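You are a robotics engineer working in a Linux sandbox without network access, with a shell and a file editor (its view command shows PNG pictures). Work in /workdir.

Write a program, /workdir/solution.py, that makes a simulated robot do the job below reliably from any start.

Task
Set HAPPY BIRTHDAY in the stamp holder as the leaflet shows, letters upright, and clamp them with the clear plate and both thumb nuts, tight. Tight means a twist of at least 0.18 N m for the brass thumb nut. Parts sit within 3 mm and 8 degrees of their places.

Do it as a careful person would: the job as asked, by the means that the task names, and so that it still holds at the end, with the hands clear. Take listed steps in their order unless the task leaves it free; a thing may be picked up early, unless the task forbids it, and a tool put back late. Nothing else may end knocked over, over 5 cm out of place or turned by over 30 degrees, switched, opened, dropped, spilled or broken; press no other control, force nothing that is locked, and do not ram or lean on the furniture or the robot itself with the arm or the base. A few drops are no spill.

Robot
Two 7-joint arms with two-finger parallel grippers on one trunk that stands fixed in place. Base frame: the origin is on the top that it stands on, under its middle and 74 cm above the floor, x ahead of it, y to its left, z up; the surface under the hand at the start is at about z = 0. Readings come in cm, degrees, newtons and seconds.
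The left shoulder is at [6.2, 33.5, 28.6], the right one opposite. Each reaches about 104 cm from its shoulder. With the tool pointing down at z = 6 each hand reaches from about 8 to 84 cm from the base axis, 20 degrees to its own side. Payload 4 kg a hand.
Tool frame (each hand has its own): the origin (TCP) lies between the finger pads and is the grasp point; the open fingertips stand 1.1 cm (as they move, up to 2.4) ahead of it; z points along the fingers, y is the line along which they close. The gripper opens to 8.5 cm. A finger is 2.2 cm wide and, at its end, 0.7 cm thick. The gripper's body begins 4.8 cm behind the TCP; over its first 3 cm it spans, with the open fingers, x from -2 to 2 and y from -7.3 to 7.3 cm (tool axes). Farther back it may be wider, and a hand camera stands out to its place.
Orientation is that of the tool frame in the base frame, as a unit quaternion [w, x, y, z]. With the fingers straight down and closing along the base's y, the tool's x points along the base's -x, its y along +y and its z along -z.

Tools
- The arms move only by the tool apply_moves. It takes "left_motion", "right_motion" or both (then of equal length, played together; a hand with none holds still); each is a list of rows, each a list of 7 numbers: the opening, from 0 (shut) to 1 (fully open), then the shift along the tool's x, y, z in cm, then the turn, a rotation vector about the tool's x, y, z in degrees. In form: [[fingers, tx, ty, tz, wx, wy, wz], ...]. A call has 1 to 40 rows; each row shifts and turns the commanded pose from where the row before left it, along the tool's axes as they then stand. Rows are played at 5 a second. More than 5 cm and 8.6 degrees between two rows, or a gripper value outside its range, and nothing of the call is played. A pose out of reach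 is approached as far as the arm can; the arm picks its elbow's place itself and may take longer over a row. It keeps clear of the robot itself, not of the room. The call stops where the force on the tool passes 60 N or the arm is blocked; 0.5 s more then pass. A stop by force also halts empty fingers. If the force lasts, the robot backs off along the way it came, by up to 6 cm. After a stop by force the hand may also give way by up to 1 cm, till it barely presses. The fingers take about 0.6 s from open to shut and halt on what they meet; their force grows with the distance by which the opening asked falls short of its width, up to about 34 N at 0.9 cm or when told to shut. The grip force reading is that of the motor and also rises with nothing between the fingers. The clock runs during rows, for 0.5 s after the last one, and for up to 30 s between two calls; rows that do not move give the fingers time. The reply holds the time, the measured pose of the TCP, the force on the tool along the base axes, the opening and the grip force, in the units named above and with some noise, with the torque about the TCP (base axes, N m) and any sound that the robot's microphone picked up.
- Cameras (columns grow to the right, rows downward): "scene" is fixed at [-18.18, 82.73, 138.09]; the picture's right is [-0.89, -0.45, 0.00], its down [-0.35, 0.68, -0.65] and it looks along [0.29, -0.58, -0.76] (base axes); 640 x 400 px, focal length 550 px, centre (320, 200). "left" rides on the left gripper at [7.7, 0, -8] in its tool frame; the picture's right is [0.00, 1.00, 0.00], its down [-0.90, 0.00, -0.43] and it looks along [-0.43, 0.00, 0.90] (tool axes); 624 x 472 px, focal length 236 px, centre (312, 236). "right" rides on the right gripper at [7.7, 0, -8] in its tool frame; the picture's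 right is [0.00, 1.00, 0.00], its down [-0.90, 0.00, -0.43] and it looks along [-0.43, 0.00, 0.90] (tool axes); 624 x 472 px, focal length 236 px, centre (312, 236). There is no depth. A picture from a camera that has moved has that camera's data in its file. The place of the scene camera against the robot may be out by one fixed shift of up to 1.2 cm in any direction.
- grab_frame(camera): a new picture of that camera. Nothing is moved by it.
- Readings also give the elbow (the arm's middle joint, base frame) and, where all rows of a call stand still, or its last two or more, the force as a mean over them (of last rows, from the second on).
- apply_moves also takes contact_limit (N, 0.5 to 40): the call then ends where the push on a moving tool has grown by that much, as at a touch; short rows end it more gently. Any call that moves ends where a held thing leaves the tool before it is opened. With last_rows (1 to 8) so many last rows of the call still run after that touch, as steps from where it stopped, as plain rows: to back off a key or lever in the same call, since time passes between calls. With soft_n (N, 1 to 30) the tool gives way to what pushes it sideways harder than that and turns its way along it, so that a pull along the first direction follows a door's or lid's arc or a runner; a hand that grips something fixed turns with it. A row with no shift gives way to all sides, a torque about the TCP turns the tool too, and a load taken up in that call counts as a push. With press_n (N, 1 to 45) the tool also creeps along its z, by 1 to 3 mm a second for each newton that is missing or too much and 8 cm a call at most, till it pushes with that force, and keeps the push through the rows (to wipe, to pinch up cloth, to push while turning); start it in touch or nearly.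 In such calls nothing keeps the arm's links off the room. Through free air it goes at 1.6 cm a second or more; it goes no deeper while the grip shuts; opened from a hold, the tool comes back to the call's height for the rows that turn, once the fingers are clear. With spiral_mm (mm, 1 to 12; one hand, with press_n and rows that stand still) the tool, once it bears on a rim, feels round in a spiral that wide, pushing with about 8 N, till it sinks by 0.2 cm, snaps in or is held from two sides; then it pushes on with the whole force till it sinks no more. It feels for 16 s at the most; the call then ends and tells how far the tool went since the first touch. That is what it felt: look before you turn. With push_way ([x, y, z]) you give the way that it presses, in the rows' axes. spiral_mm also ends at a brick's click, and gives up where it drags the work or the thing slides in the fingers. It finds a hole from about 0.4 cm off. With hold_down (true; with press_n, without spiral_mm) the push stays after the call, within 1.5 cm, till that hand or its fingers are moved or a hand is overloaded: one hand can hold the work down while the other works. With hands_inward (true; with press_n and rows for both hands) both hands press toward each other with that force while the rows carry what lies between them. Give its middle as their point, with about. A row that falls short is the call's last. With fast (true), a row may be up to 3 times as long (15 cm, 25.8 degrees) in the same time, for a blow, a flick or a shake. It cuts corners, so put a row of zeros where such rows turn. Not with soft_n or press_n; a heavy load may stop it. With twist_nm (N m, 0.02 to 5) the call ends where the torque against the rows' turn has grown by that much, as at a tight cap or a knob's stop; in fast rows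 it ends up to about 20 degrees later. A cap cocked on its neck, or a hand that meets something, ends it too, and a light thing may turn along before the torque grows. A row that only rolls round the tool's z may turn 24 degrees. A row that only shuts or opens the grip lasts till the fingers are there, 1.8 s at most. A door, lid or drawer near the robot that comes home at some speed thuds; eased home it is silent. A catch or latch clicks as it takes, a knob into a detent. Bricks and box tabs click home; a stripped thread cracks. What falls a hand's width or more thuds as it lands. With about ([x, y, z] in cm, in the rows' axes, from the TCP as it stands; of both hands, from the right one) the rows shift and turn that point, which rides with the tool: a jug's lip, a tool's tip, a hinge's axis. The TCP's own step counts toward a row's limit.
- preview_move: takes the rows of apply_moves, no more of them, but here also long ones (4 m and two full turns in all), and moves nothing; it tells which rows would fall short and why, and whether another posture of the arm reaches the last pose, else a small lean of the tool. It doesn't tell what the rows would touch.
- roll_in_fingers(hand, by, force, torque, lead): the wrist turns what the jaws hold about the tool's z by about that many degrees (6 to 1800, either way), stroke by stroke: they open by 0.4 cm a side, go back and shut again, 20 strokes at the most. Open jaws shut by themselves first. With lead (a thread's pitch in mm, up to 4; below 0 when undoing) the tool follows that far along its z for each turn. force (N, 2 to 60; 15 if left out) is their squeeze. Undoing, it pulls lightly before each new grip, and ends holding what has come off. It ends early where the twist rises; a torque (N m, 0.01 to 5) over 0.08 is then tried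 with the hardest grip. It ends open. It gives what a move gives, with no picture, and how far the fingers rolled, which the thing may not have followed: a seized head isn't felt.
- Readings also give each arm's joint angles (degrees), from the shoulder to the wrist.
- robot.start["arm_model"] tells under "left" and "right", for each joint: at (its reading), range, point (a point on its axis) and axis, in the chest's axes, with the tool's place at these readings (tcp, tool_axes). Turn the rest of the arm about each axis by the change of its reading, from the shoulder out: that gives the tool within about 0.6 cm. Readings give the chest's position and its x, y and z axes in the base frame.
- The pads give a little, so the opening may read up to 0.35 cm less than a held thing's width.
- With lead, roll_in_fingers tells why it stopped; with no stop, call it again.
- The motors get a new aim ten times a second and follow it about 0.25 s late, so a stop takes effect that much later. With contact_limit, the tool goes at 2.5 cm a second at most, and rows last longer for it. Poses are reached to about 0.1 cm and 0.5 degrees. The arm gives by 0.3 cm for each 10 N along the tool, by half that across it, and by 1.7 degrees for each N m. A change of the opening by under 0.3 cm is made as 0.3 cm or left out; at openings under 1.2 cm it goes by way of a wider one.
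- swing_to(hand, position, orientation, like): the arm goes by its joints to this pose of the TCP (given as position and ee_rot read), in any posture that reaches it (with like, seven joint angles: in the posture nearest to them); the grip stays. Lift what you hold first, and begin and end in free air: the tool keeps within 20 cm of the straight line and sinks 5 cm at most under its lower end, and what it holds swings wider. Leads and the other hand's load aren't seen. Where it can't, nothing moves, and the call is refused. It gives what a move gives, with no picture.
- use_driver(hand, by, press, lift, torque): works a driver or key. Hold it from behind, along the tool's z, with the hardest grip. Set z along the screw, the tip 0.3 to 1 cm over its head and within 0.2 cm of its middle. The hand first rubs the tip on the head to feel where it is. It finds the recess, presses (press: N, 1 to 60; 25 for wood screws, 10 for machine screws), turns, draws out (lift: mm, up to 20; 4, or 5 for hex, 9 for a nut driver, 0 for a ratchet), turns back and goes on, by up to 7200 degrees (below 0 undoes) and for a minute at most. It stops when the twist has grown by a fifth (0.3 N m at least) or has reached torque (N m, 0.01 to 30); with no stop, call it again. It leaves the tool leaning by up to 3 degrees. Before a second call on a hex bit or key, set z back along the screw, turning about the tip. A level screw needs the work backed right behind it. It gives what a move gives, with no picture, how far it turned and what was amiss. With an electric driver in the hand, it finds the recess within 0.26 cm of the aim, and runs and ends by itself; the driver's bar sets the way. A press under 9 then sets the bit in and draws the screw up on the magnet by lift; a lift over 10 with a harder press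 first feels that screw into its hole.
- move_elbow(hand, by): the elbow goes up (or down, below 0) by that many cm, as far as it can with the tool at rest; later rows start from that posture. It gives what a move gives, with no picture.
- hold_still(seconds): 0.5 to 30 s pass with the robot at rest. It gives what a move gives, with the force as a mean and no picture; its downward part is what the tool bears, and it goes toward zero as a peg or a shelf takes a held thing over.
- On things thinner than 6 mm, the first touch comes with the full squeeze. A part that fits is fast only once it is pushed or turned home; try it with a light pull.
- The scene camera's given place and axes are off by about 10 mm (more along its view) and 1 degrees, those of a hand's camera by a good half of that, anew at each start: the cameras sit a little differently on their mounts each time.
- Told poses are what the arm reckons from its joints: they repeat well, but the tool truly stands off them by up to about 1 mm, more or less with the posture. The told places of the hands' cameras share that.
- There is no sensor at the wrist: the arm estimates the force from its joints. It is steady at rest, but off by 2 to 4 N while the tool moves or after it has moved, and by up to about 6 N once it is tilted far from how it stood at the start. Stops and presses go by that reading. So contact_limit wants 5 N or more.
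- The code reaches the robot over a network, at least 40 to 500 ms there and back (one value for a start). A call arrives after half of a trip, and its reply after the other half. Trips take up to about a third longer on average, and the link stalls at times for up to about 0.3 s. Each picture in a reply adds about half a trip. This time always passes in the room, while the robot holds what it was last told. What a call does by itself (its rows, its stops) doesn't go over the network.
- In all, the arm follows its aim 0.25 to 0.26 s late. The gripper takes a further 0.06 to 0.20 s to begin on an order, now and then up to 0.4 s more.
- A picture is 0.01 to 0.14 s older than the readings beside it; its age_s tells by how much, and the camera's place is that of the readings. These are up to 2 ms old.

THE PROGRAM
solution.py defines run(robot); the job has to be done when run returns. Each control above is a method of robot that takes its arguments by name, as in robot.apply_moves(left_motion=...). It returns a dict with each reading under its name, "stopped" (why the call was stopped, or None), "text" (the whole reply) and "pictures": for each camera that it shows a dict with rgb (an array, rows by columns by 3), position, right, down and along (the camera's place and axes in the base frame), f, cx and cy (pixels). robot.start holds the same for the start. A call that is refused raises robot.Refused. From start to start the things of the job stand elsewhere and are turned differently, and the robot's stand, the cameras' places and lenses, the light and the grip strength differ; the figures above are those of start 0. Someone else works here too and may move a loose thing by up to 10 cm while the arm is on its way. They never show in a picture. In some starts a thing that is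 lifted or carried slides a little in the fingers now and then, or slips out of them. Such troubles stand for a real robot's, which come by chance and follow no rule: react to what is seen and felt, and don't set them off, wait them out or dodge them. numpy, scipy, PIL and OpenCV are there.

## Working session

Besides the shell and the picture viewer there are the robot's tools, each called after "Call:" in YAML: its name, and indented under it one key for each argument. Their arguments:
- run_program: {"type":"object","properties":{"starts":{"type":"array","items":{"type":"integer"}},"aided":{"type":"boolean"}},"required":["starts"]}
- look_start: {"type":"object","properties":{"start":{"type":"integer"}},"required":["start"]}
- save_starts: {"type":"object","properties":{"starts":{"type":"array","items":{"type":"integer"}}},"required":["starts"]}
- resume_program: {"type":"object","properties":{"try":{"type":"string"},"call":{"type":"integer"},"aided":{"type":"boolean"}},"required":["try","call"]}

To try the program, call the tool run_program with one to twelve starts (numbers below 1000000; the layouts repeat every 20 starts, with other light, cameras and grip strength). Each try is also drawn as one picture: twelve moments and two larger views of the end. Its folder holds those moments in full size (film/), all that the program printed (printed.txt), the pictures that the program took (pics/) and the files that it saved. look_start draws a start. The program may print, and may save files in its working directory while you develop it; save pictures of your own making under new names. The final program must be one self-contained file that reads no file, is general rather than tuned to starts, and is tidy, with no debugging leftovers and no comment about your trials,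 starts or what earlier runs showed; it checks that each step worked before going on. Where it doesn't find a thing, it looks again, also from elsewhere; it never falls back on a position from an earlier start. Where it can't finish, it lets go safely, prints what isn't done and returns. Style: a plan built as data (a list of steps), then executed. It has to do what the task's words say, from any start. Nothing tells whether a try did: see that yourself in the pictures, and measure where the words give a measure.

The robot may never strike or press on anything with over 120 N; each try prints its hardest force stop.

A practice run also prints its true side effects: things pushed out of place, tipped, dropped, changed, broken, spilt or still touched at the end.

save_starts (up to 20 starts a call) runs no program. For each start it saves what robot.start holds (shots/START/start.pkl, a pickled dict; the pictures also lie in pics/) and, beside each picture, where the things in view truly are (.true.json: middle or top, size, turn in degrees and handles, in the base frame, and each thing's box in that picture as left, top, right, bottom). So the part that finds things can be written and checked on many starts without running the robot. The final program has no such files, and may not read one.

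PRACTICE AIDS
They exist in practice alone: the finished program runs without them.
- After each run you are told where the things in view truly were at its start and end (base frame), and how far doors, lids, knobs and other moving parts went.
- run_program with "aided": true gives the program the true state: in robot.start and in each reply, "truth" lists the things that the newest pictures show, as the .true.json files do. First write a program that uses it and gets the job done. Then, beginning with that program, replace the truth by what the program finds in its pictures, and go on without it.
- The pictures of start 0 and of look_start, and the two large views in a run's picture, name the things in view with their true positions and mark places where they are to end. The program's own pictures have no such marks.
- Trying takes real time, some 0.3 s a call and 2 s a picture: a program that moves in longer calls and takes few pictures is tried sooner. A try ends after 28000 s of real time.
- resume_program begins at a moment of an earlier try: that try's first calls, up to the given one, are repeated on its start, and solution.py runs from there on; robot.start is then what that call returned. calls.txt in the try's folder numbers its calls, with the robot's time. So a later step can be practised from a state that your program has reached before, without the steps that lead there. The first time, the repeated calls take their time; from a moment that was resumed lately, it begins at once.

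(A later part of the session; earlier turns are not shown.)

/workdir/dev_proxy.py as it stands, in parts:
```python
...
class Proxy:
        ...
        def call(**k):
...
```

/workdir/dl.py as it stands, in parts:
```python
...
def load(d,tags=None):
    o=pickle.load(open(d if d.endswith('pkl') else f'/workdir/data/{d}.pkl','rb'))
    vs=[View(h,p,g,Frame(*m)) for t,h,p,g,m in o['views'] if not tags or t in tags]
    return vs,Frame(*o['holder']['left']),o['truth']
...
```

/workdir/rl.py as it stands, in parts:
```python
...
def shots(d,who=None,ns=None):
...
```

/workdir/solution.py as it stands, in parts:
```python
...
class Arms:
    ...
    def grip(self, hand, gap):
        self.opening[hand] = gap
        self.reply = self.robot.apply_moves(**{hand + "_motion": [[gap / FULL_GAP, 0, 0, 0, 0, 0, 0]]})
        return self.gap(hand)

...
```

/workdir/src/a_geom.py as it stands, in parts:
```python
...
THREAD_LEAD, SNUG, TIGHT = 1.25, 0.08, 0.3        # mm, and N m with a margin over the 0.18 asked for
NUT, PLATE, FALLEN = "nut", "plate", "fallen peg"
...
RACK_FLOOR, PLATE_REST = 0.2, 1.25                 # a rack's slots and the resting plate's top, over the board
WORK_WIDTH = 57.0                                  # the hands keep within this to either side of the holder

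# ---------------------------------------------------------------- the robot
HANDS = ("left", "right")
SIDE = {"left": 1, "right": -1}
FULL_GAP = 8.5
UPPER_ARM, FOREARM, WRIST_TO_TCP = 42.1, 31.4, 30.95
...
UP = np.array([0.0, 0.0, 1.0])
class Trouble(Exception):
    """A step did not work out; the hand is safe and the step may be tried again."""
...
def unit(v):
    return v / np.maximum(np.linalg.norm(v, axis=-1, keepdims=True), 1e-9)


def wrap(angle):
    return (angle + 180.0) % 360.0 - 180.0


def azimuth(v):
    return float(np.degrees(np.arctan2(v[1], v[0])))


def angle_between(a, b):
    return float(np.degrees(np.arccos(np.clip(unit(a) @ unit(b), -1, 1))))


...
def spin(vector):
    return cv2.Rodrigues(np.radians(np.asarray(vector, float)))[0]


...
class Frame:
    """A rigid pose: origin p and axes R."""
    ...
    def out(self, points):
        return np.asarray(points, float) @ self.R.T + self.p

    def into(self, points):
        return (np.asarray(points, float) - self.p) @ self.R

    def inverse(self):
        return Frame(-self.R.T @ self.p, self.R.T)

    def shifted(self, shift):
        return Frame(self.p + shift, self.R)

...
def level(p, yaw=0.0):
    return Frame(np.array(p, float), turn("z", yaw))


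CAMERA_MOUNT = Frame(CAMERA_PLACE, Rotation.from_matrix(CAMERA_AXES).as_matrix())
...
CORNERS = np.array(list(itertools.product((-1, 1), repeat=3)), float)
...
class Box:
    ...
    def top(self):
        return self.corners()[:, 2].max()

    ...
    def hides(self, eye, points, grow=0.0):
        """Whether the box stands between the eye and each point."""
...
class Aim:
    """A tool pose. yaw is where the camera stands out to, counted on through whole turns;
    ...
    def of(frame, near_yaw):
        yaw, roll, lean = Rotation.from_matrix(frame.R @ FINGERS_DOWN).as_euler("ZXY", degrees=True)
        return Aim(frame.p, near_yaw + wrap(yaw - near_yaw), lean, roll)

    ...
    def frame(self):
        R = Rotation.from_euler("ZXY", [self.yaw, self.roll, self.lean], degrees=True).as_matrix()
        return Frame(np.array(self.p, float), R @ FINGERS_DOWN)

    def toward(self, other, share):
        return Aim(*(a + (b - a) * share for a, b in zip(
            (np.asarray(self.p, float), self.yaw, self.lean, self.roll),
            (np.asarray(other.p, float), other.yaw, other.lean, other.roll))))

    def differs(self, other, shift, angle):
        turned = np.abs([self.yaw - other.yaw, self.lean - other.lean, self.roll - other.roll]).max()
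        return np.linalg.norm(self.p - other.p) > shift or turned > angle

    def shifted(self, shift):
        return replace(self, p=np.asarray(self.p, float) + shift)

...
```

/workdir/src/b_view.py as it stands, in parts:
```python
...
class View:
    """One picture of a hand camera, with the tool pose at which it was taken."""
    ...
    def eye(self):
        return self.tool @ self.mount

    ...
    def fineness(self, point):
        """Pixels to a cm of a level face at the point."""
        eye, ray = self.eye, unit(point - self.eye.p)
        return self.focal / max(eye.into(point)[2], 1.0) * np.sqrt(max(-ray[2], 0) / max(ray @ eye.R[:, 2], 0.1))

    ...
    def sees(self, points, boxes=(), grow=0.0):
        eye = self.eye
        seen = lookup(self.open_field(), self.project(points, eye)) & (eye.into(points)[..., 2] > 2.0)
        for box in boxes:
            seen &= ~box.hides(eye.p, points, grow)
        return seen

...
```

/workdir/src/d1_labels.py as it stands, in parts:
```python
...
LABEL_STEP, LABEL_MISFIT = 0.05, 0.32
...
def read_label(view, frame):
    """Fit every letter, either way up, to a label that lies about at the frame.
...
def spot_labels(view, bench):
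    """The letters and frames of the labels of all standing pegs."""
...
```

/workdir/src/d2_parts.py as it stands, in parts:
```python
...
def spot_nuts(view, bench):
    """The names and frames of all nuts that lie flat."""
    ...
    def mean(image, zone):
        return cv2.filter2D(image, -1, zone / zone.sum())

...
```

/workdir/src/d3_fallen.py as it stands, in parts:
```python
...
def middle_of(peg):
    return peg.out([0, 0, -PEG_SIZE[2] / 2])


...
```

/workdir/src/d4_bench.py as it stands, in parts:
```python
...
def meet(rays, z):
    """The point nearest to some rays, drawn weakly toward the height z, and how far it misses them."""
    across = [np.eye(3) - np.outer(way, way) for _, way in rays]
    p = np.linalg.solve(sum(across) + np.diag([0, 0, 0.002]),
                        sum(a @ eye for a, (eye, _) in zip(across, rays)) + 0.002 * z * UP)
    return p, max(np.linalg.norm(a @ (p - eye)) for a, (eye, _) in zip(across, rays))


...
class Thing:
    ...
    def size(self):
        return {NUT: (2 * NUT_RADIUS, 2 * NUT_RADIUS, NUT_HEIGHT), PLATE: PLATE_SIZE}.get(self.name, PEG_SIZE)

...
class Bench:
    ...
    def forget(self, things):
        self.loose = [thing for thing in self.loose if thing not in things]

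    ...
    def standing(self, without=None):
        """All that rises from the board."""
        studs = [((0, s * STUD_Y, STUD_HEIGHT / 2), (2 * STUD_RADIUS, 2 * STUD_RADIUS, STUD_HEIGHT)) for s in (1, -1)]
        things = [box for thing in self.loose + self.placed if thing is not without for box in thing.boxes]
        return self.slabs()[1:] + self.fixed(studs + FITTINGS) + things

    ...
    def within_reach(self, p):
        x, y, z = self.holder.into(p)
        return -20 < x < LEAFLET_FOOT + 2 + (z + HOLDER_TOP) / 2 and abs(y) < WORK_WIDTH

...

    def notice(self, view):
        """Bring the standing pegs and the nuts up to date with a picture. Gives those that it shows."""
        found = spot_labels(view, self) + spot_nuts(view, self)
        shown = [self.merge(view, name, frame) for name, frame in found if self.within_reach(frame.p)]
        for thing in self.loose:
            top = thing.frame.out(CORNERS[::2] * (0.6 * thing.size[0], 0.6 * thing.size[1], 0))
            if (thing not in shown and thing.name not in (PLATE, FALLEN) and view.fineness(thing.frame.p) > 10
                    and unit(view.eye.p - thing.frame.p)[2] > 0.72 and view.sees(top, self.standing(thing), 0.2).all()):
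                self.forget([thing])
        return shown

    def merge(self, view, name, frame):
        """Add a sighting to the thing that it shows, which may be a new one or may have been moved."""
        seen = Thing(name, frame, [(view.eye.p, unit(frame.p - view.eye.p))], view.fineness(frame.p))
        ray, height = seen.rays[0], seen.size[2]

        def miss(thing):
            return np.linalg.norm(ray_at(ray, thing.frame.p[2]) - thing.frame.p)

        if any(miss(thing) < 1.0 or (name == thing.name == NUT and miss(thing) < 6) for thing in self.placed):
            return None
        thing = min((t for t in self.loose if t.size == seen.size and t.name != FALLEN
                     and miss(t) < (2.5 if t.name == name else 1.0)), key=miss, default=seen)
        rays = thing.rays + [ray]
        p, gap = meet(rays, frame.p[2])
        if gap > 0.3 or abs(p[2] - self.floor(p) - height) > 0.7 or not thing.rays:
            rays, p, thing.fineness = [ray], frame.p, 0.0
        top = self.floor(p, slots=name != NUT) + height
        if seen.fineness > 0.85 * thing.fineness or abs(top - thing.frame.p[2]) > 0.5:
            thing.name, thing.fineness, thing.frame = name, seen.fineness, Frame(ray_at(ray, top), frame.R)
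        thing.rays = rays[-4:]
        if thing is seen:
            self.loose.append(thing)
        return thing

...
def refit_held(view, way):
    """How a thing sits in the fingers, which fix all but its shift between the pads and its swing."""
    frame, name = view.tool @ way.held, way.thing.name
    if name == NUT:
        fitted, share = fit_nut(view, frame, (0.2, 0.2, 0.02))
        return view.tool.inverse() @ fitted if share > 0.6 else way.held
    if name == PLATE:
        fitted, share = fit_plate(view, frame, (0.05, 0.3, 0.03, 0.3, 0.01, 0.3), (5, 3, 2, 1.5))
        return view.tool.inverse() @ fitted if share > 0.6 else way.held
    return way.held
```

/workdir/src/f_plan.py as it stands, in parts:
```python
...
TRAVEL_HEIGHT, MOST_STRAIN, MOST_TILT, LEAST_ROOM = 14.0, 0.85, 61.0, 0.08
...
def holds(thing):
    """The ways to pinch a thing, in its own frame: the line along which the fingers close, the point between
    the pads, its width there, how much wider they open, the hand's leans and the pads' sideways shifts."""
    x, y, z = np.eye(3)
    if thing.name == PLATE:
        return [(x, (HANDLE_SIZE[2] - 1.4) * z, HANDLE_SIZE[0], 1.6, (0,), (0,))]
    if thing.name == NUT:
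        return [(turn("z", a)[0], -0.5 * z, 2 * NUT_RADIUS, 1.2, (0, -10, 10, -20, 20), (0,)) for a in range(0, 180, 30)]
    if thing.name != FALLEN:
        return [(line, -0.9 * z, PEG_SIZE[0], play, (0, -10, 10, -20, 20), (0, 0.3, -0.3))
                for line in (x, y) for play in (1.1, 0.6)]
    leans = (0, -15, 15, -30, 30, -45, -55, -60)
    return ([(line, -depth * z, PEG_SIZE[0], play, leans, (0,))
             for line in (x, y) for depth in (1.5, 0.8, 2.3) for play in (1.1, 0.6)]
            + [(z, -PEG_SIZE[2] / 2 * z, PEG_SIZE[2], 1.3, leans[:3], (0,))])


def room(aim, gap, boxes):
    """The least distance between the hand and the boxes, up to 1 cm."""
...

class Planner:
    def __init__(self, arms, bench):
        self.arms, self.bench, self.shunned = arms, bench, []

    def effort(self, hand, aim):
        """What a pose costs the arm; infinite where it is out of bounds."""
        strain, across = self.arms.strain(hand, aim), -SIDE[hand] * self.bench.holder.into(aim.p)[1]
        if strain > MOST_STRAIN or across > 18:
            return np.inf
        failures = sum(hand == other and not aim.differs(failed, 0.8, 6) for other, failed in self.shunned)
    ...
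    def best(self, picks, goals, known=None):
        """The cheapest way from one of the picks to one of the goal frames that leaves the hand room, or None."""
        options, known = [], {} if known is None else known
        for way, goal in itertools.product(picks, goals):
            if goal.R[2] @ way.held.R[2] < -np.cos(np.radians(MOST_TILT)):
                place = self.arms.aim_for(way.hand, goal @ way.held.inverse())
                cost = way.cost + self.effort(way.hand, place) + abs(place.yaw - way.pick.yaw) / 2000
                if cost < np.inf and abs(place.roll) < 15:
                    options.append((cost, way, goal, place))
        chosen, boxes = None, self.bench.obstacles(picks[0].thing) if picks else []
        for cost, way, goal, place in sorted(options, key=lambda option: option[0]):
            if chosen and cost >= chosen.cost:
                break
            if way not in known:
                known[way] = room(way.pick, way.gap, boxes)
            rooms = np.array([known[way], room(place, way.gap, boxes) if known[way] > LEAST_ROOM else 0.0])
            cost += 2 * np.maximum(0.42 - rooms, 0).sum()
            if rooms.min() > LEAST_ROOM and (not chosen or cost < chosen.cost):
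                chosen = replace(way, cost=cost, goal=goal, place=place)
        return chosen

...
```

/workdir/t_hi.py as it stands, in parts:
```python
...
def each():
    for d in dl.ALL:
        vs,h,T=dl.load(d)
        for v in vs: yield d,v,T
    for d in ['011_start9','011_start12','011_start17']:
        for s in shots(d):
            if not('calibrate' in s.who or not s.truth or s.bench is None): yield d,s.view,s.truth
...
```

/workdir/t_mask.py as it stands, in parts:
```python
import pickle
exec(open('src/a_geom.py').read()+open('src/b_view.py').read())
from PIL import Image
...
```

```bash
cd /workdir && python3 - <<'EOF'
import pickle
for n in range(20):
    s=pickle.load(open(f'shots/{n}/start.pkl','rb')); print(n,[round(x) for x in s['left_position']],[round(x) for x in s['left_joint angles']][:3],[round(x) for x in s['right_position']],[round(x) for x in s['right_joint angles']][:3],round(s['right_elbow'][1]),end=' || ' if n%2==0 else '\n')
EOF
cat > src/e_arm.py <<'EOF'


# ---------------------------------------------------------------- the arms

JOINT_STEP = 10.5                                  # up to this much a row, the arm turns its joints as little as it can
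BRISK = dict(stride=8.0, swing=15.0, fast=True)


class Arms:
    """Both arms: where they are told to be, and the calls that move them."""

    def __init__(self, robot):
        self.robot, self.reply = robot, robot.start
        self.model = {hand: {key: np.array(value) for key, value in robot.start["arm_model"][hand].items()}
                      for hand in HANDS}
        self.chest = Frame(np.array(robot.start["chest position"], float))
        self.shoulder = {hand: self.chest.out(self.model[hand]["point"][1]) for hand in HANDS}
        self.sense = {hand: np.sign(self.model[hand]["axis"][[0, 6], 2]) for hand in HANDS}
        self.elbow_bound = self.shoulder["right"][1] - 8.0          # the least y that an elbow may have
        self.opening = {hand: self.gap(hand) for hand in HANDS}
        self.mount = {hand: CAMERA_MOUNT for hand in HANDS}
        self.aim = {hand: self.here(hand) for hand in HANDS}

    # ---- readings

    def tool(self, hand):
        w, x, y, z = self.reply[hand + "_ee_rot"]
        return Frame(np.array(self.reply[hand + "_position"], float), Rotation.from_quat([x, y, z, w]).as_matrix())

    def joints(self, hand):
        return np.array(self.reply[hand + "_joint angles"], float)

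    def gap(self, hand):
        return self.reply[hand + "_finger_gap"]

    def here(self, hand):
        """The measured pose; the last joint settles the yaw's number of whole turns."""
        tool = self.tool(hand)
        return Aim.of(tool, azimuth(self.reach(hand, tool)) + self.sense[hand][1] * self.joints(hand)[6])

    def look(self, hand):
        return View(hand, self.robot.grab_frame(camera=hand)["pictures"][hand], self.gap(hand), self.mount[hand])

    def note(self, hand, reply, goal=None):
        """Take in a reply, and tell whether the goal was reached. The commanded pose is
        only known by reckoning, so it is drawn toward the measured one."""
        self.reply = reply
        here = self.aim[hand] = self.here(hand)
        if goal is None or reply["stopped"] or here.differs(goal, 0.7, 2.5):
            return False
        self.aim[hand] = goal.toward(here, np.clip(np.linalg.norm(here.p - goal.p) / 0.2, 0.3, 1.0))
        return True

    # ---- postures

    def reach(self, hand, tool):
        """From the shoulder to the wrist."""
        return tool.p - WRIST_TO_TCP * tool.R[:, 2] - self.shoulder[hand]

    def aim_for(self, hand, tool):
        """A tool frame as the aim that twists the wrist least."""
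        return Aim.of(tool, azimuth(self.reach(hand, tool)) + 25 * SIDE[hand])

    def strain(self, hand, aim):
        """How near a pose brings the arm to its limits, with the elbow on top: 0 is at ease, 1 is at an end.
        A twist that would make the arm swing its elbow outward is allowed less."""
        tool = aim.frame
        reach = self.reach(hand, tool)
        length = np.linalg.norm(reach)
        if not 24.8 < length < 72.0:
            return 9.0
        along = (length ** 2 + UPPER_ARM ** 2 - FOREARM ** 2) / (2 * length)
        elbow = unit(reach) * along + unit(across(UP, reach)) * np.sqrt(UPPER_ARM ** 2 - along ** 2)
        bend = angle_between(reach - elbow, tool.R[:, 2])
        plain = aim.yaw - azimuth(reach)
        twist = SIDE[hand] * (plain + wrap(azimuth(tool.R.T @ (reach - elbow)) - plain))
        return max(0.0, (twist - 105) / 60, (-twist - 90) / 35, (bend - 95) / 20, (30 - bend) / 22,
                   (29 - length) / 4.2, (length - 66) / 6, 1 - (self.shoulder[hand][1] + elbow[1] - self.elbow_bound) / 6)

    def skeleton(self, hand, joints):
        """The tool's frame at some joint angles, and a point on each joint's axis and its direction."""
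        model, moved, points, axes = self.model[hand], self.chest, [], []
        for point, axis, change in zip(model["point"], unit(model["axis"]), joints - model["at"]):
            points.append(moved.out(point))
            axes.append(moved.R @ axis)
            R = spin(axis * change)
            moved = moved @ Frame(point - R @ point, R)
        return moved @ Frame(model["tcp"], model["tool_axes"].T), np.array(points), np.array(axes)

    def nearest_joints(self, hand, joints, goal):
        """The joint angles that bring the tool to a frame close by."""
        for _ in range(2):
            tool, points, axes = self.skeleton(hand, joints)
            miss = np.r_[(goal.p - tool.p) / 100, Rotation.from_matrix(goal.R @ tool.R.T).as_rotvec()]
            jacobian = np.vstack([np.cross(axes, tool.p - points).T / 100, axes.T])
            joints = joints + np.clip(np.degrees(np.linalg.lstsq(jacobian, miss, rcond=1e-3)[0]), -12, 12)
        return joints

    def elbow(self, hand, joints):
        """The elbow's place, and how far it has swung from the top about the line from shoulder to wrist."""
        _, shoulder, _, elbow, _, wrist, _ = self.skeleton(hand, joints)[1]
        return elbow, angle_between(across(elbow - shoulder, wrist - shoulder), across(UP, wrist - shoulder))

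    def strays(self, hand, joints):
        """Whether a posture is one that raising the elbow should mend."""
        place, swung = self.elbow(hand, joints)
        return (place[1] < self.elbow_bound or swung > 40 or abs(joints[2]) > 62
                or swung > 12 and (abs(joints[5]) > 108 or np.abs(joints[[0, 4, 6]]).max() > 150))

    def raise_elbow(self, hand):
        """Bring the elbow back on top. An arm that is bent over backward is swung round, if it is high up."""
        aim, joints = self.aim[hand], self.joints(hand)
        try:
            if abs(joints[2]) > 85 and aim.p[2] > 22:
                outward = azimuth(self.reach(hand, aim.frame))
                first, last = self.sense[hand] * (outward, aim.yaw - outward)
                self.note(hand, self.robot.swing_to(
                    hand=hand, position=self.reply[hand + "_position"], orientation=self.reply[hand + "_ee_rot"],
                    like=np.array([first, 15, 0, joints[3], 0, joints[5], last]).tolist()))
            elif self.elbow(hand, joints)[1] > 3 or abs(joints[2]) > 25:
                self.note(hand, self.robot.move_elbow(hand=hand, by=15), aim)
        except self.robot.Refused:
            pass

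    # ---- moves

    def foresee(self, hand, path, stride, swing):
        """The poses of the rows that lead along a path, and the joint angles that the arm will have at each."""
        aims, postures, joints = [], [], self.joints(hand)
        for start, end in zip([self.aim[hand], *path], path):
            track = [joints]
            shares = np.linspace(0, 1, 3 * step_count(start, end, stride, swing) + 1)
            for share in shares[1:]:
                joints = self.nearest_joints(hand, joints, start.toward(end, share).frame)
                track.append(joints)
            clock = np.r_[0, np.cumsum(np.maximum(np.abs(np.diff(track, axis=0)).max(1) / JOINT_STEP, 1 / 3))]
            for share in np.interp(np.linspace(0, clock[-1], int(np.ceil(clock[-1] - 1e-6)) + 1)[1:], clock, shares):
                aims.append(start.toward(end, share))
                postures.append(track[np.abs(shares - share).argmin()])
        return aims, postures

    def motion(self, hand, aims):
        """The rows from the commanded pose through the aims, as an argument for a call."""
        rows, opening = [], float(np.clip(self.opening[hand] / FULL_GAP, 0, 1))
        for before, after in zip([self.aim[hand], *aims], aims):
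            step = before.frame.inverse() @ after.frame
            rows.append([opening, *step.p.tolist(), *Rotation.from_matrix(step.R).as_rotvec(degrees=True).tolist()])
        return {hand + "_motion": rows}

    def can_follow(self, hand, path):
        try:
            reply = self.robot.preview_move(**self.motion(hand, list(steps_along([self.aim[hand], *path], 40, 60))))
        except self.robot.Refused:
            return False
        return "fall short" not in reply["text"]

    def move(self, hand, *path, gap=None, stride=4.8, swing=8.3, **options):
        """Follow a path, and raise the elbow wherever it would stray. Tells whether the hand got to the end."""
        self.opening[hand] = self.opening[hand] if gap is None else gap
        raised = False
        while path:
            aims, postures = self.foresee(hand, path, stride, swing)
            count = next((k for k, joints in enumerate(postures[:40]) if self.strays(hand, joints)), 40)
            if count < 40 and not raised:
                self.raise_elbow(hand)
                raised = True
                continue
            count = max(count, 3)
            elbows = [self.elbow(hand, joints)[0][1] for joints in [self.joints(hand), *postures[:count]]]
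            if min(elbows) < min(elbows[0] - 0.5, self.elbow_bound - 1.5):
                raise Trouble(f"the {hand} elbow would come too near the wall")
            reply = self.robot.apply_moves(**self.motion(hand, aims[:count]), **options)
            if not self.note(hand, reply, aims[:count][-1]):
                return False
            path, raised = aims[count:], False
        return True

    def go(self, hand, *path, **options):
        """Follow a path through free air."""
        if not self.move(hand, *path, **options):
            raise Trouble(f"the {hand} hand did not get where it was sent: {self.reply['stopped'] or 'it fell short'}")

    def grip(self, hand, gap):
        self.opening[hand] = gap
        self.reply = self.robot.apply_moves(**self.motion(hand, [self.aim[hand]]))
        return self.gap(hand)

    def feel(self, hand):
        """Press straight down lightly and feel round in a small spiral for the way in."""
        rows = [[self.opening[hand] / FULL_GAP, 0, 0, 0, 0, 0, 0]] * 3
        down = (-self.tool(hand).R[2]).tolist()
        self.note(hand, self.robot.apply_moves(**{hand + "_motion": rows}, press_n=8, spiral_mm=3, push_way=down))

    def screw(self, hand, torque):
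        """Turn what is between the fingers down its thread. Tells whether the torque was reached."""
        self.note(hand, self.robot.roll_in_fingers(hand=hand, by=1800, lead=THREAD_LEAD, torque=torque))
        self.opening[hand] = self.gap(hand)
        return "rose to the torque" in self.reply["text"]


def step_count(start, end, stride, swing):
    angle = np.hypot(end.yaw - start.yaw, end.lean - start.lean) + abs(end.roll - start.roll)
    return int(np.ceil(max(1, np.linalg.norm(end.p - start.p) / stride - 1e-6, angle / swing - 1e-6)))


def steps_along(path, stride, swing):
    """Poses along a path, after its first one, no farther apart than a stride and a swing."""
    for start, end in zip(path, path[1:]):
        count = step_count(start, end, stride, swing)
        yield from (start.toward(end, (k + 1) / count) for k in range(count))
EOF
python3 - <<'EOF'
def edit(f,*pairs):
    s=open(f).read()
    for a,b in zip(pairs[::2],pairs[1::2]):
        assert s.count(a)==1,(f,a,s.count(a)); s=s.replace(a,b)
    open(f,'w').write(s)
open('ed.py','w').write('''def edit(f,*pairs):
    f='/workdir/src/'+f+'.py' if '/' not in f and '.' not in f else f
    s=open(f).read()
    for a,b in zip(pairs[::2],pairs[1::2]):
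        assert s.count(a)==1,(f,a,s.count(a)); s=s.replace(a,b)
    open(f,'w').write(s)
''')
edit('src/e_arm.py','''        self.reply = self.robot.apply_moves(**self.motion(hand, [self.aim[hand]]))
''','''        self.reply = self.robot.apply_moves(**{hand + "_motion": [[gap / FULL_GAP, 0, 0, 0, 0, 0, 0]]})
''')
edit('src/a_geom.py','''def wrap(angle):''','''def across(v, line):
    """The part of v that is square to a line."""
    return v - unit(line) * (v @ unit(line))


def wrap(angle):''','''WORK_WIDTH = 57.0                                  # the hands keep within this to either side of the holder
''','''WORK_WIDTH, ELBOW_WIDTH = 57.0, 51.0               # how far hands and elbows may go from the holder: a wall is near
''')
EOF
grep -n "across" src/*.py | grep -v e_arm | cut -c1-140
```

```text
0 [54, 1, 29] [27, 40, -15] [47, -36, 27] [38, 22, 61] -24 || 1 [46, -3, 36] [36, 33, -12] [47, -51, 31] [4, 23, 42] -32
2 [44, 13, 35] [6, 19, -31] [43, -17, 34] [-11, 17, -46] -36 || 3 [50, 20, 26] [-15, 32, -51] [44, -15, 33] [-3, 19, -40] -34
4 [45, 8, 33] [18, 23, -21] [49, -24, 27] [-25, 31, -59] -43 || 5 [52, 27, 27] [-32, 42, -75] [43, -15, 30] [-3, 20, -40] -35
6 [36, 9, 35] [24, 11, -17] [49, -24, 29] [-26, 32, -64] -43 || 7 [37, 7, 32] [25, 14, -19] [47, -27, 34] [-36, 32, -76] -46
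8 [44, 12, 25] [3, 24, -37] [49, -23, 27] [-25, 33, -63] -43 || 9 [46, 6, 36] [24, 24, -17] [37, -28, 35] [116, -31, 70] -52
10 [43, 16, 31] [-3, 18, -37] [47, -27, 30] [-37, 36, -80] -48 || 11 [46, 6, 36] [24, 24, -17] [35, -29, 35] [111, -32, 65] -53
12 [43, 17, 31] [-6, 18, -40] [50, -22, 27] [-19, 31, -55] -41 || 13 [42, 18, 36] [-1, 13, -29] [49, -23, 31] [-26, 32, -66] -44
14 [45, 8, 34] [19, 22, -21] [47, -28, 31] [-40, 35, -82] -49 || 15 [54, 4, 31] [23, 37, -18] [49, -54, 26] [-2, 28, 38] -34
16 [45, 8, 29] [14, 24, -28] [51, -31, 27] [-34, 33, -61] -46 || 17 [46, 6, 36] [23, 25, -19] [45, -31, 29] [-48, 39, -90] -53
18 [44, 13, 34] [7, 19, -30] [47, -27, 29] [-39, 38, -82] -50 || 19 [54, -6, 28] [32, 48, -21] [45, -48, 28] [12, 19, 45] -31
src/a_geom.py:68:def across(v, line):
src/b_view.py:126:    """Search across each outline point for the steepest step, which if signed rises inward.
src/b_view.py:130:    across = np.column_stack([-along[:, 1], along[:, 0]])
src/b_view.py:132:    across *= np.where((across * inward).sum(1) < 0, -1, 1)[:, None]
src/b_view.py:134:    line = start[:, None] + across[:, None] * offsets[:, None]
src/b_view.py:144:    return start + across * (offsets[best + 1] + 0.5 * shift)[:, None], across, peak
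src/b_view.py:169:            pixels, across, height = find_edges(view, image, outline.placed(frame), reach, signed, eye)
src/b_view.py:171:            found.append((k, view, outline.points[keep], pixels[keep], across[keep]))
src/b_view.py:175:            for k, view, points, pixels, across in found:
src/b_view.py:177:                gaps.append(((view.project(frame.out(points), eye) - pixels) * across).sum(1) - y[-1])
src/d1_labels.py:95:        along, across = np.abs(grid @ turn("z", yaw)[:2, :2]).transpose(2, 0, 1)
src/d1_labels.py:96:        bar = np.clip((0.6 - along) * 6, 0, 1) * np.clip((0.33 - across) * 4, 0, 1)
src/d1_labels.py:97:        paper = (np.maximum(along, across) < 0.7) * (1 - bar)
src/d1_labels.py:99:        margin = (np.maximum(along, across) < 0.66) & (across > 0.45)
src/d4_bench.py:7:    across = [np.eye(3) - np.outer(way, way) for _, way in rays]
src/d4_bench.py:8:    p = np.linalg.solve(sum(across) + np.diag([0, 0, 0.002]),
src/d4_bench.py:9:                        sum(a @ eye for a, (eye, _) in zip(across, rays)) + 0.002 * z * UP)
src/d4_bench.py:10:    return p, max(np.linalg.norm(a @ (p - eye)) for a, (eye, _) in zip(across, rays))
src/f_plan.py:56:        strain, across = self.arms.strain(hand, aim), -SIDE[hand] * self.bench.holder.into(aim.p)[1]
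src/f_plan.py:57:        if strain > MOST_STRAIN or across > 18:
src/f_plan.py:60:        return strain + 0.004 * abs(aim.lean) + 0.01 * max(across, 0) + 0.7 * failures
```

```bash
cd /workdir && sed -i 's/across(/square_to(/g' src/e_arm.py src/a_geom.py && python3 - <<'EOF'
from ed import edit
edit('e_arm','if abs(joints[2]) > 85 and aim.p[2] > 22:','if joints[1] < 0 and abs(joints[2]) > 45 and aim.p[2] > 22:')
edit('f_plan','(0, -10, 10, -20, 20), (0, 0.3, -0.3))','(0, -10, 10, -20, 20), (0, 0.25, -0.25, 0.5, -0.5))',
'''                known[way] = room(way.pick, way.gap, boxes)
            rooms = np.array([known[way], room(place, way.gap, boxes) if known[way] > LEAST_ROOM else 0.0])
            cost += 2 * np.maximum(0.42 - rooms, 0).sum()
            if rooms.min() > LEAST_ROOM and (not chosen or cost < chosen.cost):
                chosen = replace(way, cost=cost, goal=goal, place=place)
''','''                known[way] = tightness(way, way.pick, boxes)
            cost += known[way]
            if cost < (chosen.cost if chosen else np.inf):
                cost += tightness(way, place, boxes)
            if cost < (chosen.cost if chosen else np.inf):
                chosen = replace(way, cost=cost, goal=goal, place=place)
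''','''class Planner:
''','''def tightness(way, aim, boxes):
    """What the want of room costs at one end of a way, with the fingers open and with them shut."""
    cost = 0.0
    for gap, wanted in ((way.gap, 0.42), (way.width, 0.55)):
        least = room(aim, gap, boxes)
        if least < LEAST_ROOM:
            return np.inf
        cost += 1.5 * max(wanted - least, 0)
    return cost


class Planner:
''','''        strain, across = self.arms.strain(hand, aim), -SIDE[hand] * self.bench.holder.into(aim.p)[1]
        if strain > MOST_STRAIN or across > 18:''','''        strain, beyond = self.arms.strain(hand, aim), -SIDE[hand] * self.bench.holder.into(aim.p)[1]
        if strain > MOST_STRAIN or beyond > 18:''','max(across, 0)','max(beyond, 0)')
edit('d4_bench','''    def notice(self, view):
        """Bring the standing pegs and the nuts up to date with a picture. Gives those that it shows."""
        found = spot_labels(view, self) + spot_nuts(view, self)
        shown = [self.merge(view, name, frame) for name, frame in found if self.within_reach(frame.p)]
        for thing in self.loose:
            top = thing.frame.out(CORNERS[::2] * (0.6 * thing.size[0], 0.6 * thing.size[1], 0))
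            if (thing not in shown and thing.name not in (PLATE, FALLEN) and view.fineness(thing.frame.p) > 10
                    and unit(view.eye.p - thing.frame.p)[2] > 0.72 and view.sees(top, self.standing(thing), 0.2).all()):
                self.forget([thing])
        return shown
''','''    def notice(self, view, carried=()):
        """Bring the standing pegs and the nuts up to date with a picture. Gives those that it shows.
        carried holds the boxes of what is in the hand."""
        found = [(name, frame) for name, frame in spot_labels(view, self) + spot_nuts(view, self)
                 if self.within_reach(frame.p) and not any(box.hides(view.eye.p, frame.p, 0.4) for box in carried)]
        shown = [thing for thing in (self.merge(view, name, frame) for name, frame in found) if thing]
        for thing in self.loose:
            top = thing.frame.out(CORNERS[::2] * (0.6 * thing.size[0], 0.6 * thing.size[1], 0))
            if (thing not in shown and thing.name not in (PLATE, FALLEN) and view.fineness(thing.frame.p) > 10
                    and unit(view.eye.p - thing.frame.p)[2] > 0.72
                    and view.sees(top, [*self.standing(thing), *carried], 0.2).all()):
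                self.forget([thing])
        return shown
''','''        rays = thing.rays + [ray]
''','''        if name == "I" and frame.R[:, 0] @ thing.frame.R[:, 0] < 0:
            frame = frame @ level((0, 0, 0), 180)
        rays = thing.rays + [ray]
''','''        return view.tool.inverse() @ fitted if share > 0.6 else way.held
    return way.held
''','''        return view.tool.inverse() @ fitted if share > 0.6 else way.held
    readings = [read_label(view, frame.shifted(slide * frame.R[:, 2])) for slide in np.arange(-1.0, 2.6, 0.35)]
    letter, label, misfit = min(readings, key=lambda reading: reading[2])
    if letter != name or misfit > LABEL_MISFIT:
        return way.held
    top, _ = meet([(view.eye.p, unit(label.p - view.eye.p)), (frame.p, frame.R[:, 2])], frame.p[2])
    return way.held @ Frame(frame.into(top) * UP)
''')
EOF
cat > t_slip.py <<'EOF'
from rl import *
R=[]
for d in sorted(glob.glob('runs/012*')):
    d=d[5:]
    for s in shots(d,'bring'):
        w=s.load
        if len(w.thing.name)>1: continue
        f=s.view.tool@w.held; mid=middle_of(f); v=s.view
        t=min([t for t in s.truth if 'peg' in t['name']],key=lambda t:np.linalg.norm(t['centre']-mid))
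        e=f.into(t['centre'])+2*UP
        rd=min([read_label(v,f.shifted(sl*f.R[:,2])) for sl in np.arange(-1,2.6,.35)],key=lambda r:r[2])
        h=refit_held(v,w); dz=w.held.into(h.p)[2]
        R.append((h is not w.held,e[2],dz,w.place.lean,rd[2]))
        if h is w.held or abs(dz-e[2])>.2 or abs(dz)>.2: print(d,s.n,w.thing.name,rd[0],'%.2f'%rd[2],'true',e.round(2),'dz %.2f'%dz,'lean %.0f'%w.place.lean)
R=np.array(R); k=R[:,0]>0; print(len(R),k.sum(),np.std(R[k,1]-R[k,2]),np.mean(R[k,1]-R[k,2]))
EOF
python3 t_slip.py
```

```text
012_start0 75 H H 0.54 true [ 0.06  0.06 -0.06] dz 0.00 lean 0
012_start0 87 A A 0.50 true [0.08 0.08 0.03] dz 0.00 lean 0
012_start0 99 P P 0.58 true [ 0.12  0.03 -0.02] dz 0.00 lean 0
012_start0 112 P P 0.38 true [-0.06 -0.06 -0.04] dz 0.00 lean 20
012_start0 129 Y Y 0.36 true [-0.06  0.17  0.02] dz 0.00 lean 20
012_start0 149 B B 0.42 true [ 0.02  0.   -0.05] dz 0.00 lean 0
012_start0 212 I T 0.57 true [-0.03 -0.04 -0.05] dz 0.00 lean 0
012_start0 258 R R 0.46 true [-0.04  0.12 -0.02] dz 0.00 lean 0
012_start0 269 R R 0.71 true [-0.06  0.18  0.03] dz 0.00 lean 0
012_start0 281 R R 0.33 true [-0.   -0.03 -0.07] dz 0.00 lean 10
012_start0 294 T T 0.58 true [ 0.03 -0.1  -0.09] dz 0.00 lean 0
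012_start0 320 D D 0.32 true [ 0.06  0.1  -0.04] dz 0.00 lean 10
012_start0 334 A A 1.00 true [-0.07  0.01 -0.04] dz 0.00 lean 0
012_start0 382 A A 0.53 true [-0.15 -0.03 -0.1 ] dz 0.00 lean -10
012_start0 397 Y Y 0.36 true [0.08 0.1  0.04] dz 0.00 lean 20
012_start1 75 H H 0.49 true [ 0.03  0.08 -0.01] dz 0.00 lean 10
012_start1 87 A A 0.54 true [ 0.07 -0.03 -0.05] dz 0.00 lean 0
012_start11 75 H A 1.00 true [-0.14  0.05 -0.16] dz 0.00 lean 10
012_start11 88 A A 0.37 true [-0.07  0.01  0.01] dz 0.00 lean 10
012_start11 169 P P 0.38 true [-0.06 -0.07  0.02] dz 0.00 lean 10
012_start11 182 Y Y 0.34 true [ 0.03  0.04 -0.05] dz 0.00 lean 10
012_start11 195 B B 0.41 true [-0.04  0.02  0.03] dz 0.00 lean 0
012_start11 210 I I 0.34 true [ 0.02 -0.06 -0.08] dz 0.00 lean 10
012_start11 223 R R 0.27 true [-0.01  0.02 -0.24] dz -0.34 lean 10
012_start11 235 T T 0.38 true [ 0.01  0.05 -0.01] dz 0.00 lean 20
012_start11 249 H H 0.32 true [-0.07 -0.02  0.06] dz 0.00 lean 10
012_start11 280 D D 0.37 true [-0.    0.13 -0.04] dz 0.00 lean 10
012_start11 292 A A 0.39 true [-0.02 -0.04 -0.04] dz 0.00 lean -10
012_start11 307 Y Y 0.57 true [-0.05 -0.11 -0.04] dz 0.00 lean 20
012_start12 74 H H 0.50 true [-0.04 -0.05 -0.12] dz 0.00 lean 0
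012_start12 88 A A 0.42 true [-0.09 -0.06  0.07] dz 0.00 lean 0
012_start12 100 P P 0.43 true [-0.07 -0.03  0.07] dz 0.00 lean 0
012_start12 112 P P 0.41 true [-0.07 -0.05 -0.05] dz 0.00 lean 0
012_start12 125 Y Y 0.59 true [ 0.02 -0.18 -0.07] dz 0.00 lean 0
012_start12 138 B B 0.41 true [-0.01  0.03 -0.08] dz 0.00 lean 20
012_start12 152 I I 0.54 true [ 0.01 -0.04 -0.02] dz 0.00 lean 0
012_start12 164 R R 0.50 true [-0.03 -0.03 -0.1 ] dz 0.00 lean 0
012_start12 177 T T 0.39 true [-0.03 -0.05 -0.06] dz 0.00 lean 0
012_start12 189 H H 0.38 true [-0.02  0.02 -0.02] dz 0.00 lean 0
012_start12 220 D D 0.43 true [-0.03 -0.02 -0.08] dz 0.00 lean 10
012_start12 232 A A 0.50 true [-0.05  0.03 -0.1 ] dz 0.00 lean 0
012_start12 244 Y Y 0.56 true [ 0.06 -0.11 -0.05] dz 0.00 lean 0
012_start12 255 Y Y 0.66 true [ 0.04 -0.02 -0.06] dz 0.00 lean 0
012_start12 267 Y Y 0.51 true [ 0.01 -0.03 -0.01] dz 0.00 lean 0
012_start3 74 H H 0.53 true [0.09 0.03 0.01] dz 0.00 lean 10
012_start3 88 A A 0.35 true [0.04 0.14 0.09] dz 0.00 lean 10
012_start3 112 P P 0.36 true [ 0.01 -0.03  0.09] dz 0.00 lean 10
012_start3 132 Y Y 0.39 true [ 0.05 -0.09 -0.  ] dz 0.00 lean 10
012_start3 146 B B 0.28 true [0.03 0.25 0.2 ] dz -0.19 lean 0
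012_start3 177 I I 0.42 true [-0.03  0.   -0.01] dz 0.00 lean 20
012_start3 205 T T 0.36 true [ 0.06 -0.06  0.  ] dz 0.00 lean 10
012_start3 216 T T 0.39 true [-0.   -0.01  0.28] dz 0.00 lean 10
012_start3 242 H H 0.37 true [ 0.09  0.07 -0.07] dz 0.00 lean 20
012_start3 267 A A 0.41 true [ 0.06 -0.03 -0.02] dz 0.00 lean 0
012_start3 279 Y Y 0.65 true [ 0.02 -0.01 -0.07] dz 0.00 lean 20
012_start3 292 Y Y 0.36 true [0.07 0.04 0.12] dz 0.00 lean 0
012_start3 303 Y Y 0.52 true [0.07 0.08 0.14] dz 0.00 lean 0
012_start3 315 Y Y 0.34 true [0.01 0.06 0.12] dz 0.00 lean 0
012_start3 326 Y Y 0.47 true [0.08 0.11 0.15] dz 0.00 lean 0
012_start3 349 Y Y 0.46 true [0.04 0.11 0.14] dz 0.00 lean 0
012_start3 361 Y Y 0.37 true [0.06 0.15 0.11] dz 0.00 lean 0
012_start5 85 A A 0.39 true [ 0.11 -0.01 -0.03] dz 0.00 lean 0
012_start5 97 P P 0.41 true [ 0.08 -0.03  0.04] dz 0.00 lean 0
012_start5 109 P P 0.38 true [ 0.12 -0.1  -0.02] dz 0.00 lean 20
012_start5 121 Y Y 0.43 true [ 0.19 -0.02 -0.01] dz 0.00 lean 10
012_start5 133 B B 0.36 true [ 0.09 -0.04 -0.18] dz 0.00 lean 0
012_start5 149 I I 0.57 true [-0.06 -0.01 -0.09] dz 0.00 lean 20
012_start5 163 R R 0.39 true [ 0.09 -0.11 -0.05] dz 0.00 lean 0
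012_start5 176 T T 0.46 true [-0.07 -0.03  0.02] dz 0.00 lean 10
012_start5 188 H H 0.47 true [ 0.01 -0.11 -0.08] dz 0.00 lean 10
012_start5 200 D D 0.49 true [ 0.02 -0.08 -0.06] dz 0.00 lean 0
012_start5 235 A A 0.39 true [ 0.07 -0.1  -0.04] dz 0.00 lean 0
012_start5 249 Y Y 0.44 true [ 0.01 -0.06  0.  ] dz 0.00 lean 10
012_start6 87 A A 0.42 true [ 0.01 -0.03  0.06] dz 0.00 lean -10
012_start6 99 P P 0.38 true [-0.03  0.08 -0.08] dz 0.00 lean 0
012_start6 112 P P 0.36 true [ 0.   -0.02  0.02] dz 0.00 lean 10
012_start6 123 P P 0.49 true [-0.03 -0.04  0.18] dz 0.00 lean 10
012_start6 147 P P 0.32 true [ 0.02 -0.06  0.09] dz 0.00 lean 10
012_start6 164 Y Y 0.38 true [-0.02 -0.1   0.08] dz 0.00 lean 0
012_start6 175 Y Y 0.54 true [-0.03 -0.1   2.33] dz 0.00 lean 0
012_start6 188 Y Y 0.40 true [-0.01 -0.21 -0.04] dz 0.00 lean 0
012_start6 199 Y Y 0.42 true [-0.01 -0.35  2.38] dz 0.00 lean 0
012_start6 211 Y Y 0.38 true [ 0.01 -0.15  0.09] dz 0.00 lean 0
012_start6 222 Y Y 0.41 true [-0.01 -0.14  2.45] dz 0.00 lean 0
012_start6 234 Y Y 0.42 true [-0.03 -0.14  0.08] dz 0.00 lean 0
012_start6 245 Y Y 0.40 true [ 0.   -0.33  2.29] dz 0.00 lean 0
012_start6 257 Y Y 0.40 true [ 0.05 -0.16  0.06] dz 0.00 lean 0
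012_start6 268 Y Y 0.40 true [-0.04 -0.23  2.39] dz 0.00 lean 0
012_start6 280 Y Y 0.37 true [-0.02 -0.13  0.1 ] dz 0.00 lean 0
012_start6 291 Y Y 0.36 true [-0.04 -0.26  1.97] dz 0.00 lean 0
012_start7 87 A A 0.43 true [-0.03  0.01  0.12] dz 0.00 lean 0
012_start7 99 P P 0.42 true [-0.03  0.13 -0.06] dz 0.00 lean 10
012_start7 112 P P 0.50 true [-0.09  0.23 -0.02] dz 0.00 lean 20
012_start7 126 Y Y 0.39 true [-0.07 -0.01 -0.03] dz 0.00 lean 10
012_start7 140 B B 0.61 true [-0.07 -0.26 -0.01] dz 0.00 lean 20
012_start7 171 I I 0.64 true [-0.02  0.04  0.1 ] dz 0.00 lean 20
012_start7 203 R R 0.39 true [-0.01  0.07 -0.29] dz 0.00 lean 10
012_start7 215 T T 0.54 true [-0.07  0.1   0.01] dz 0.00 lean 20
012_start7 227 H H 0.43 true [-0.07  0.01  0.08] dz 0.00 lean 0
012_start7 239 D D 0.43 true [-0.06  0.02  0.01] dz 0.00 lean 20
012_start7 251 D D 0.56 true [-0.09  0.12 -0.01] dz 0.00 lean 10
012_start7 264 A B 0.55 true [-0.03 -0.01  0.03] dz 0.00 lean 20
012_start7 277 Y Y 0.47 true [-0.06  0.13 -0.02] dz 0.00 lean 0
116 15 0.10373517210655686 0.11282213711710959
```

```bash
cd /workdir
cat > t_slip.py <<'EOF'
from rl import *
R=[]
for d in sorted(glob.glob('runs/012*')):
    d=d[5:]
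    for s in shots(d,'bring'):
        w=s.load
        if len(w.thing.name)>1: continue
        f=s.view.tool@w.held; mid=middle_of(f); v=s.view
        t=min([t for t in s.truth if 'peg' in t['name']],key=lambda t:np.linalg.norm(t['centre']-mid))
        e=f.into(t['centre'])+2*UP
        h=refit_held(v,w); dz=w.held.into(h.p)[2]
        R.append((h is not w.held,e[2],dz))
        if abs(dz-e[2])>.25 or abs(dz)>.25: print(d,s.n,w.thing.name,h is not w.held,'true',e.round(2),'dz %.2f'%dz,'lean %.0f'%w.place.lean)
R=np.array(R); k=R[:,0]>0; print(len(R),k.sum(),np.std(R[k,1]-R[k,2]),np.mean(R[k,1]-R[k,2]))
EOF
python3 - <<'EOF'
from ed import edit
edit('d4_bench','misfit > LABEL_MISFIT:\n        return way.held','misfit > SHADED_MISFIT:\n        return way.held')
edit('d1_labels','LABEL_STEP, LABEL_MISFIT = 0.05, 0.32','LABEL_STEP, LABEL_MISFIT, SHADED_MISFIT = 0.05, 0.32, 0.62')
EOF
python3 t_slip.py
```

```text
012_start0 294 T True true [ 0.03 -0.1  -0.09] dz -0.28 lean 0
012_start11 223 R True true [-0.01  0.02 -0.24] dz -0.34 lean 10
012_start11 292 A True true [-0.02 -0.04 -0.04] dz -0.27 lean -10
012_start3 146 B True true [0.03 0.25 0.2 ] dz -0.19 lean 0
012_start6 175 Y True true [-0.03 -0.1   2.33] dz 2.13 lean 0
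012_start6 199 Y True true [-0.01 -0.35  2.38] dz 2.42 lean 0
012_start6 222 Y True true [-0.01 -0.14  2.45] dz 2.31 lean 0
012_start6 245 Y True true [ 0.   -0.33  2.29] dz 2.26 lean 0
012_start6 268 Y True true [-0.04 -0.23  2.39] dz 2.33 lean 0
012_start6 291 Y True true [-0.04 -0.26  1.97] dz 1.97 lean 0
116 108 0.0889903502997938 0.043033432197570796
```

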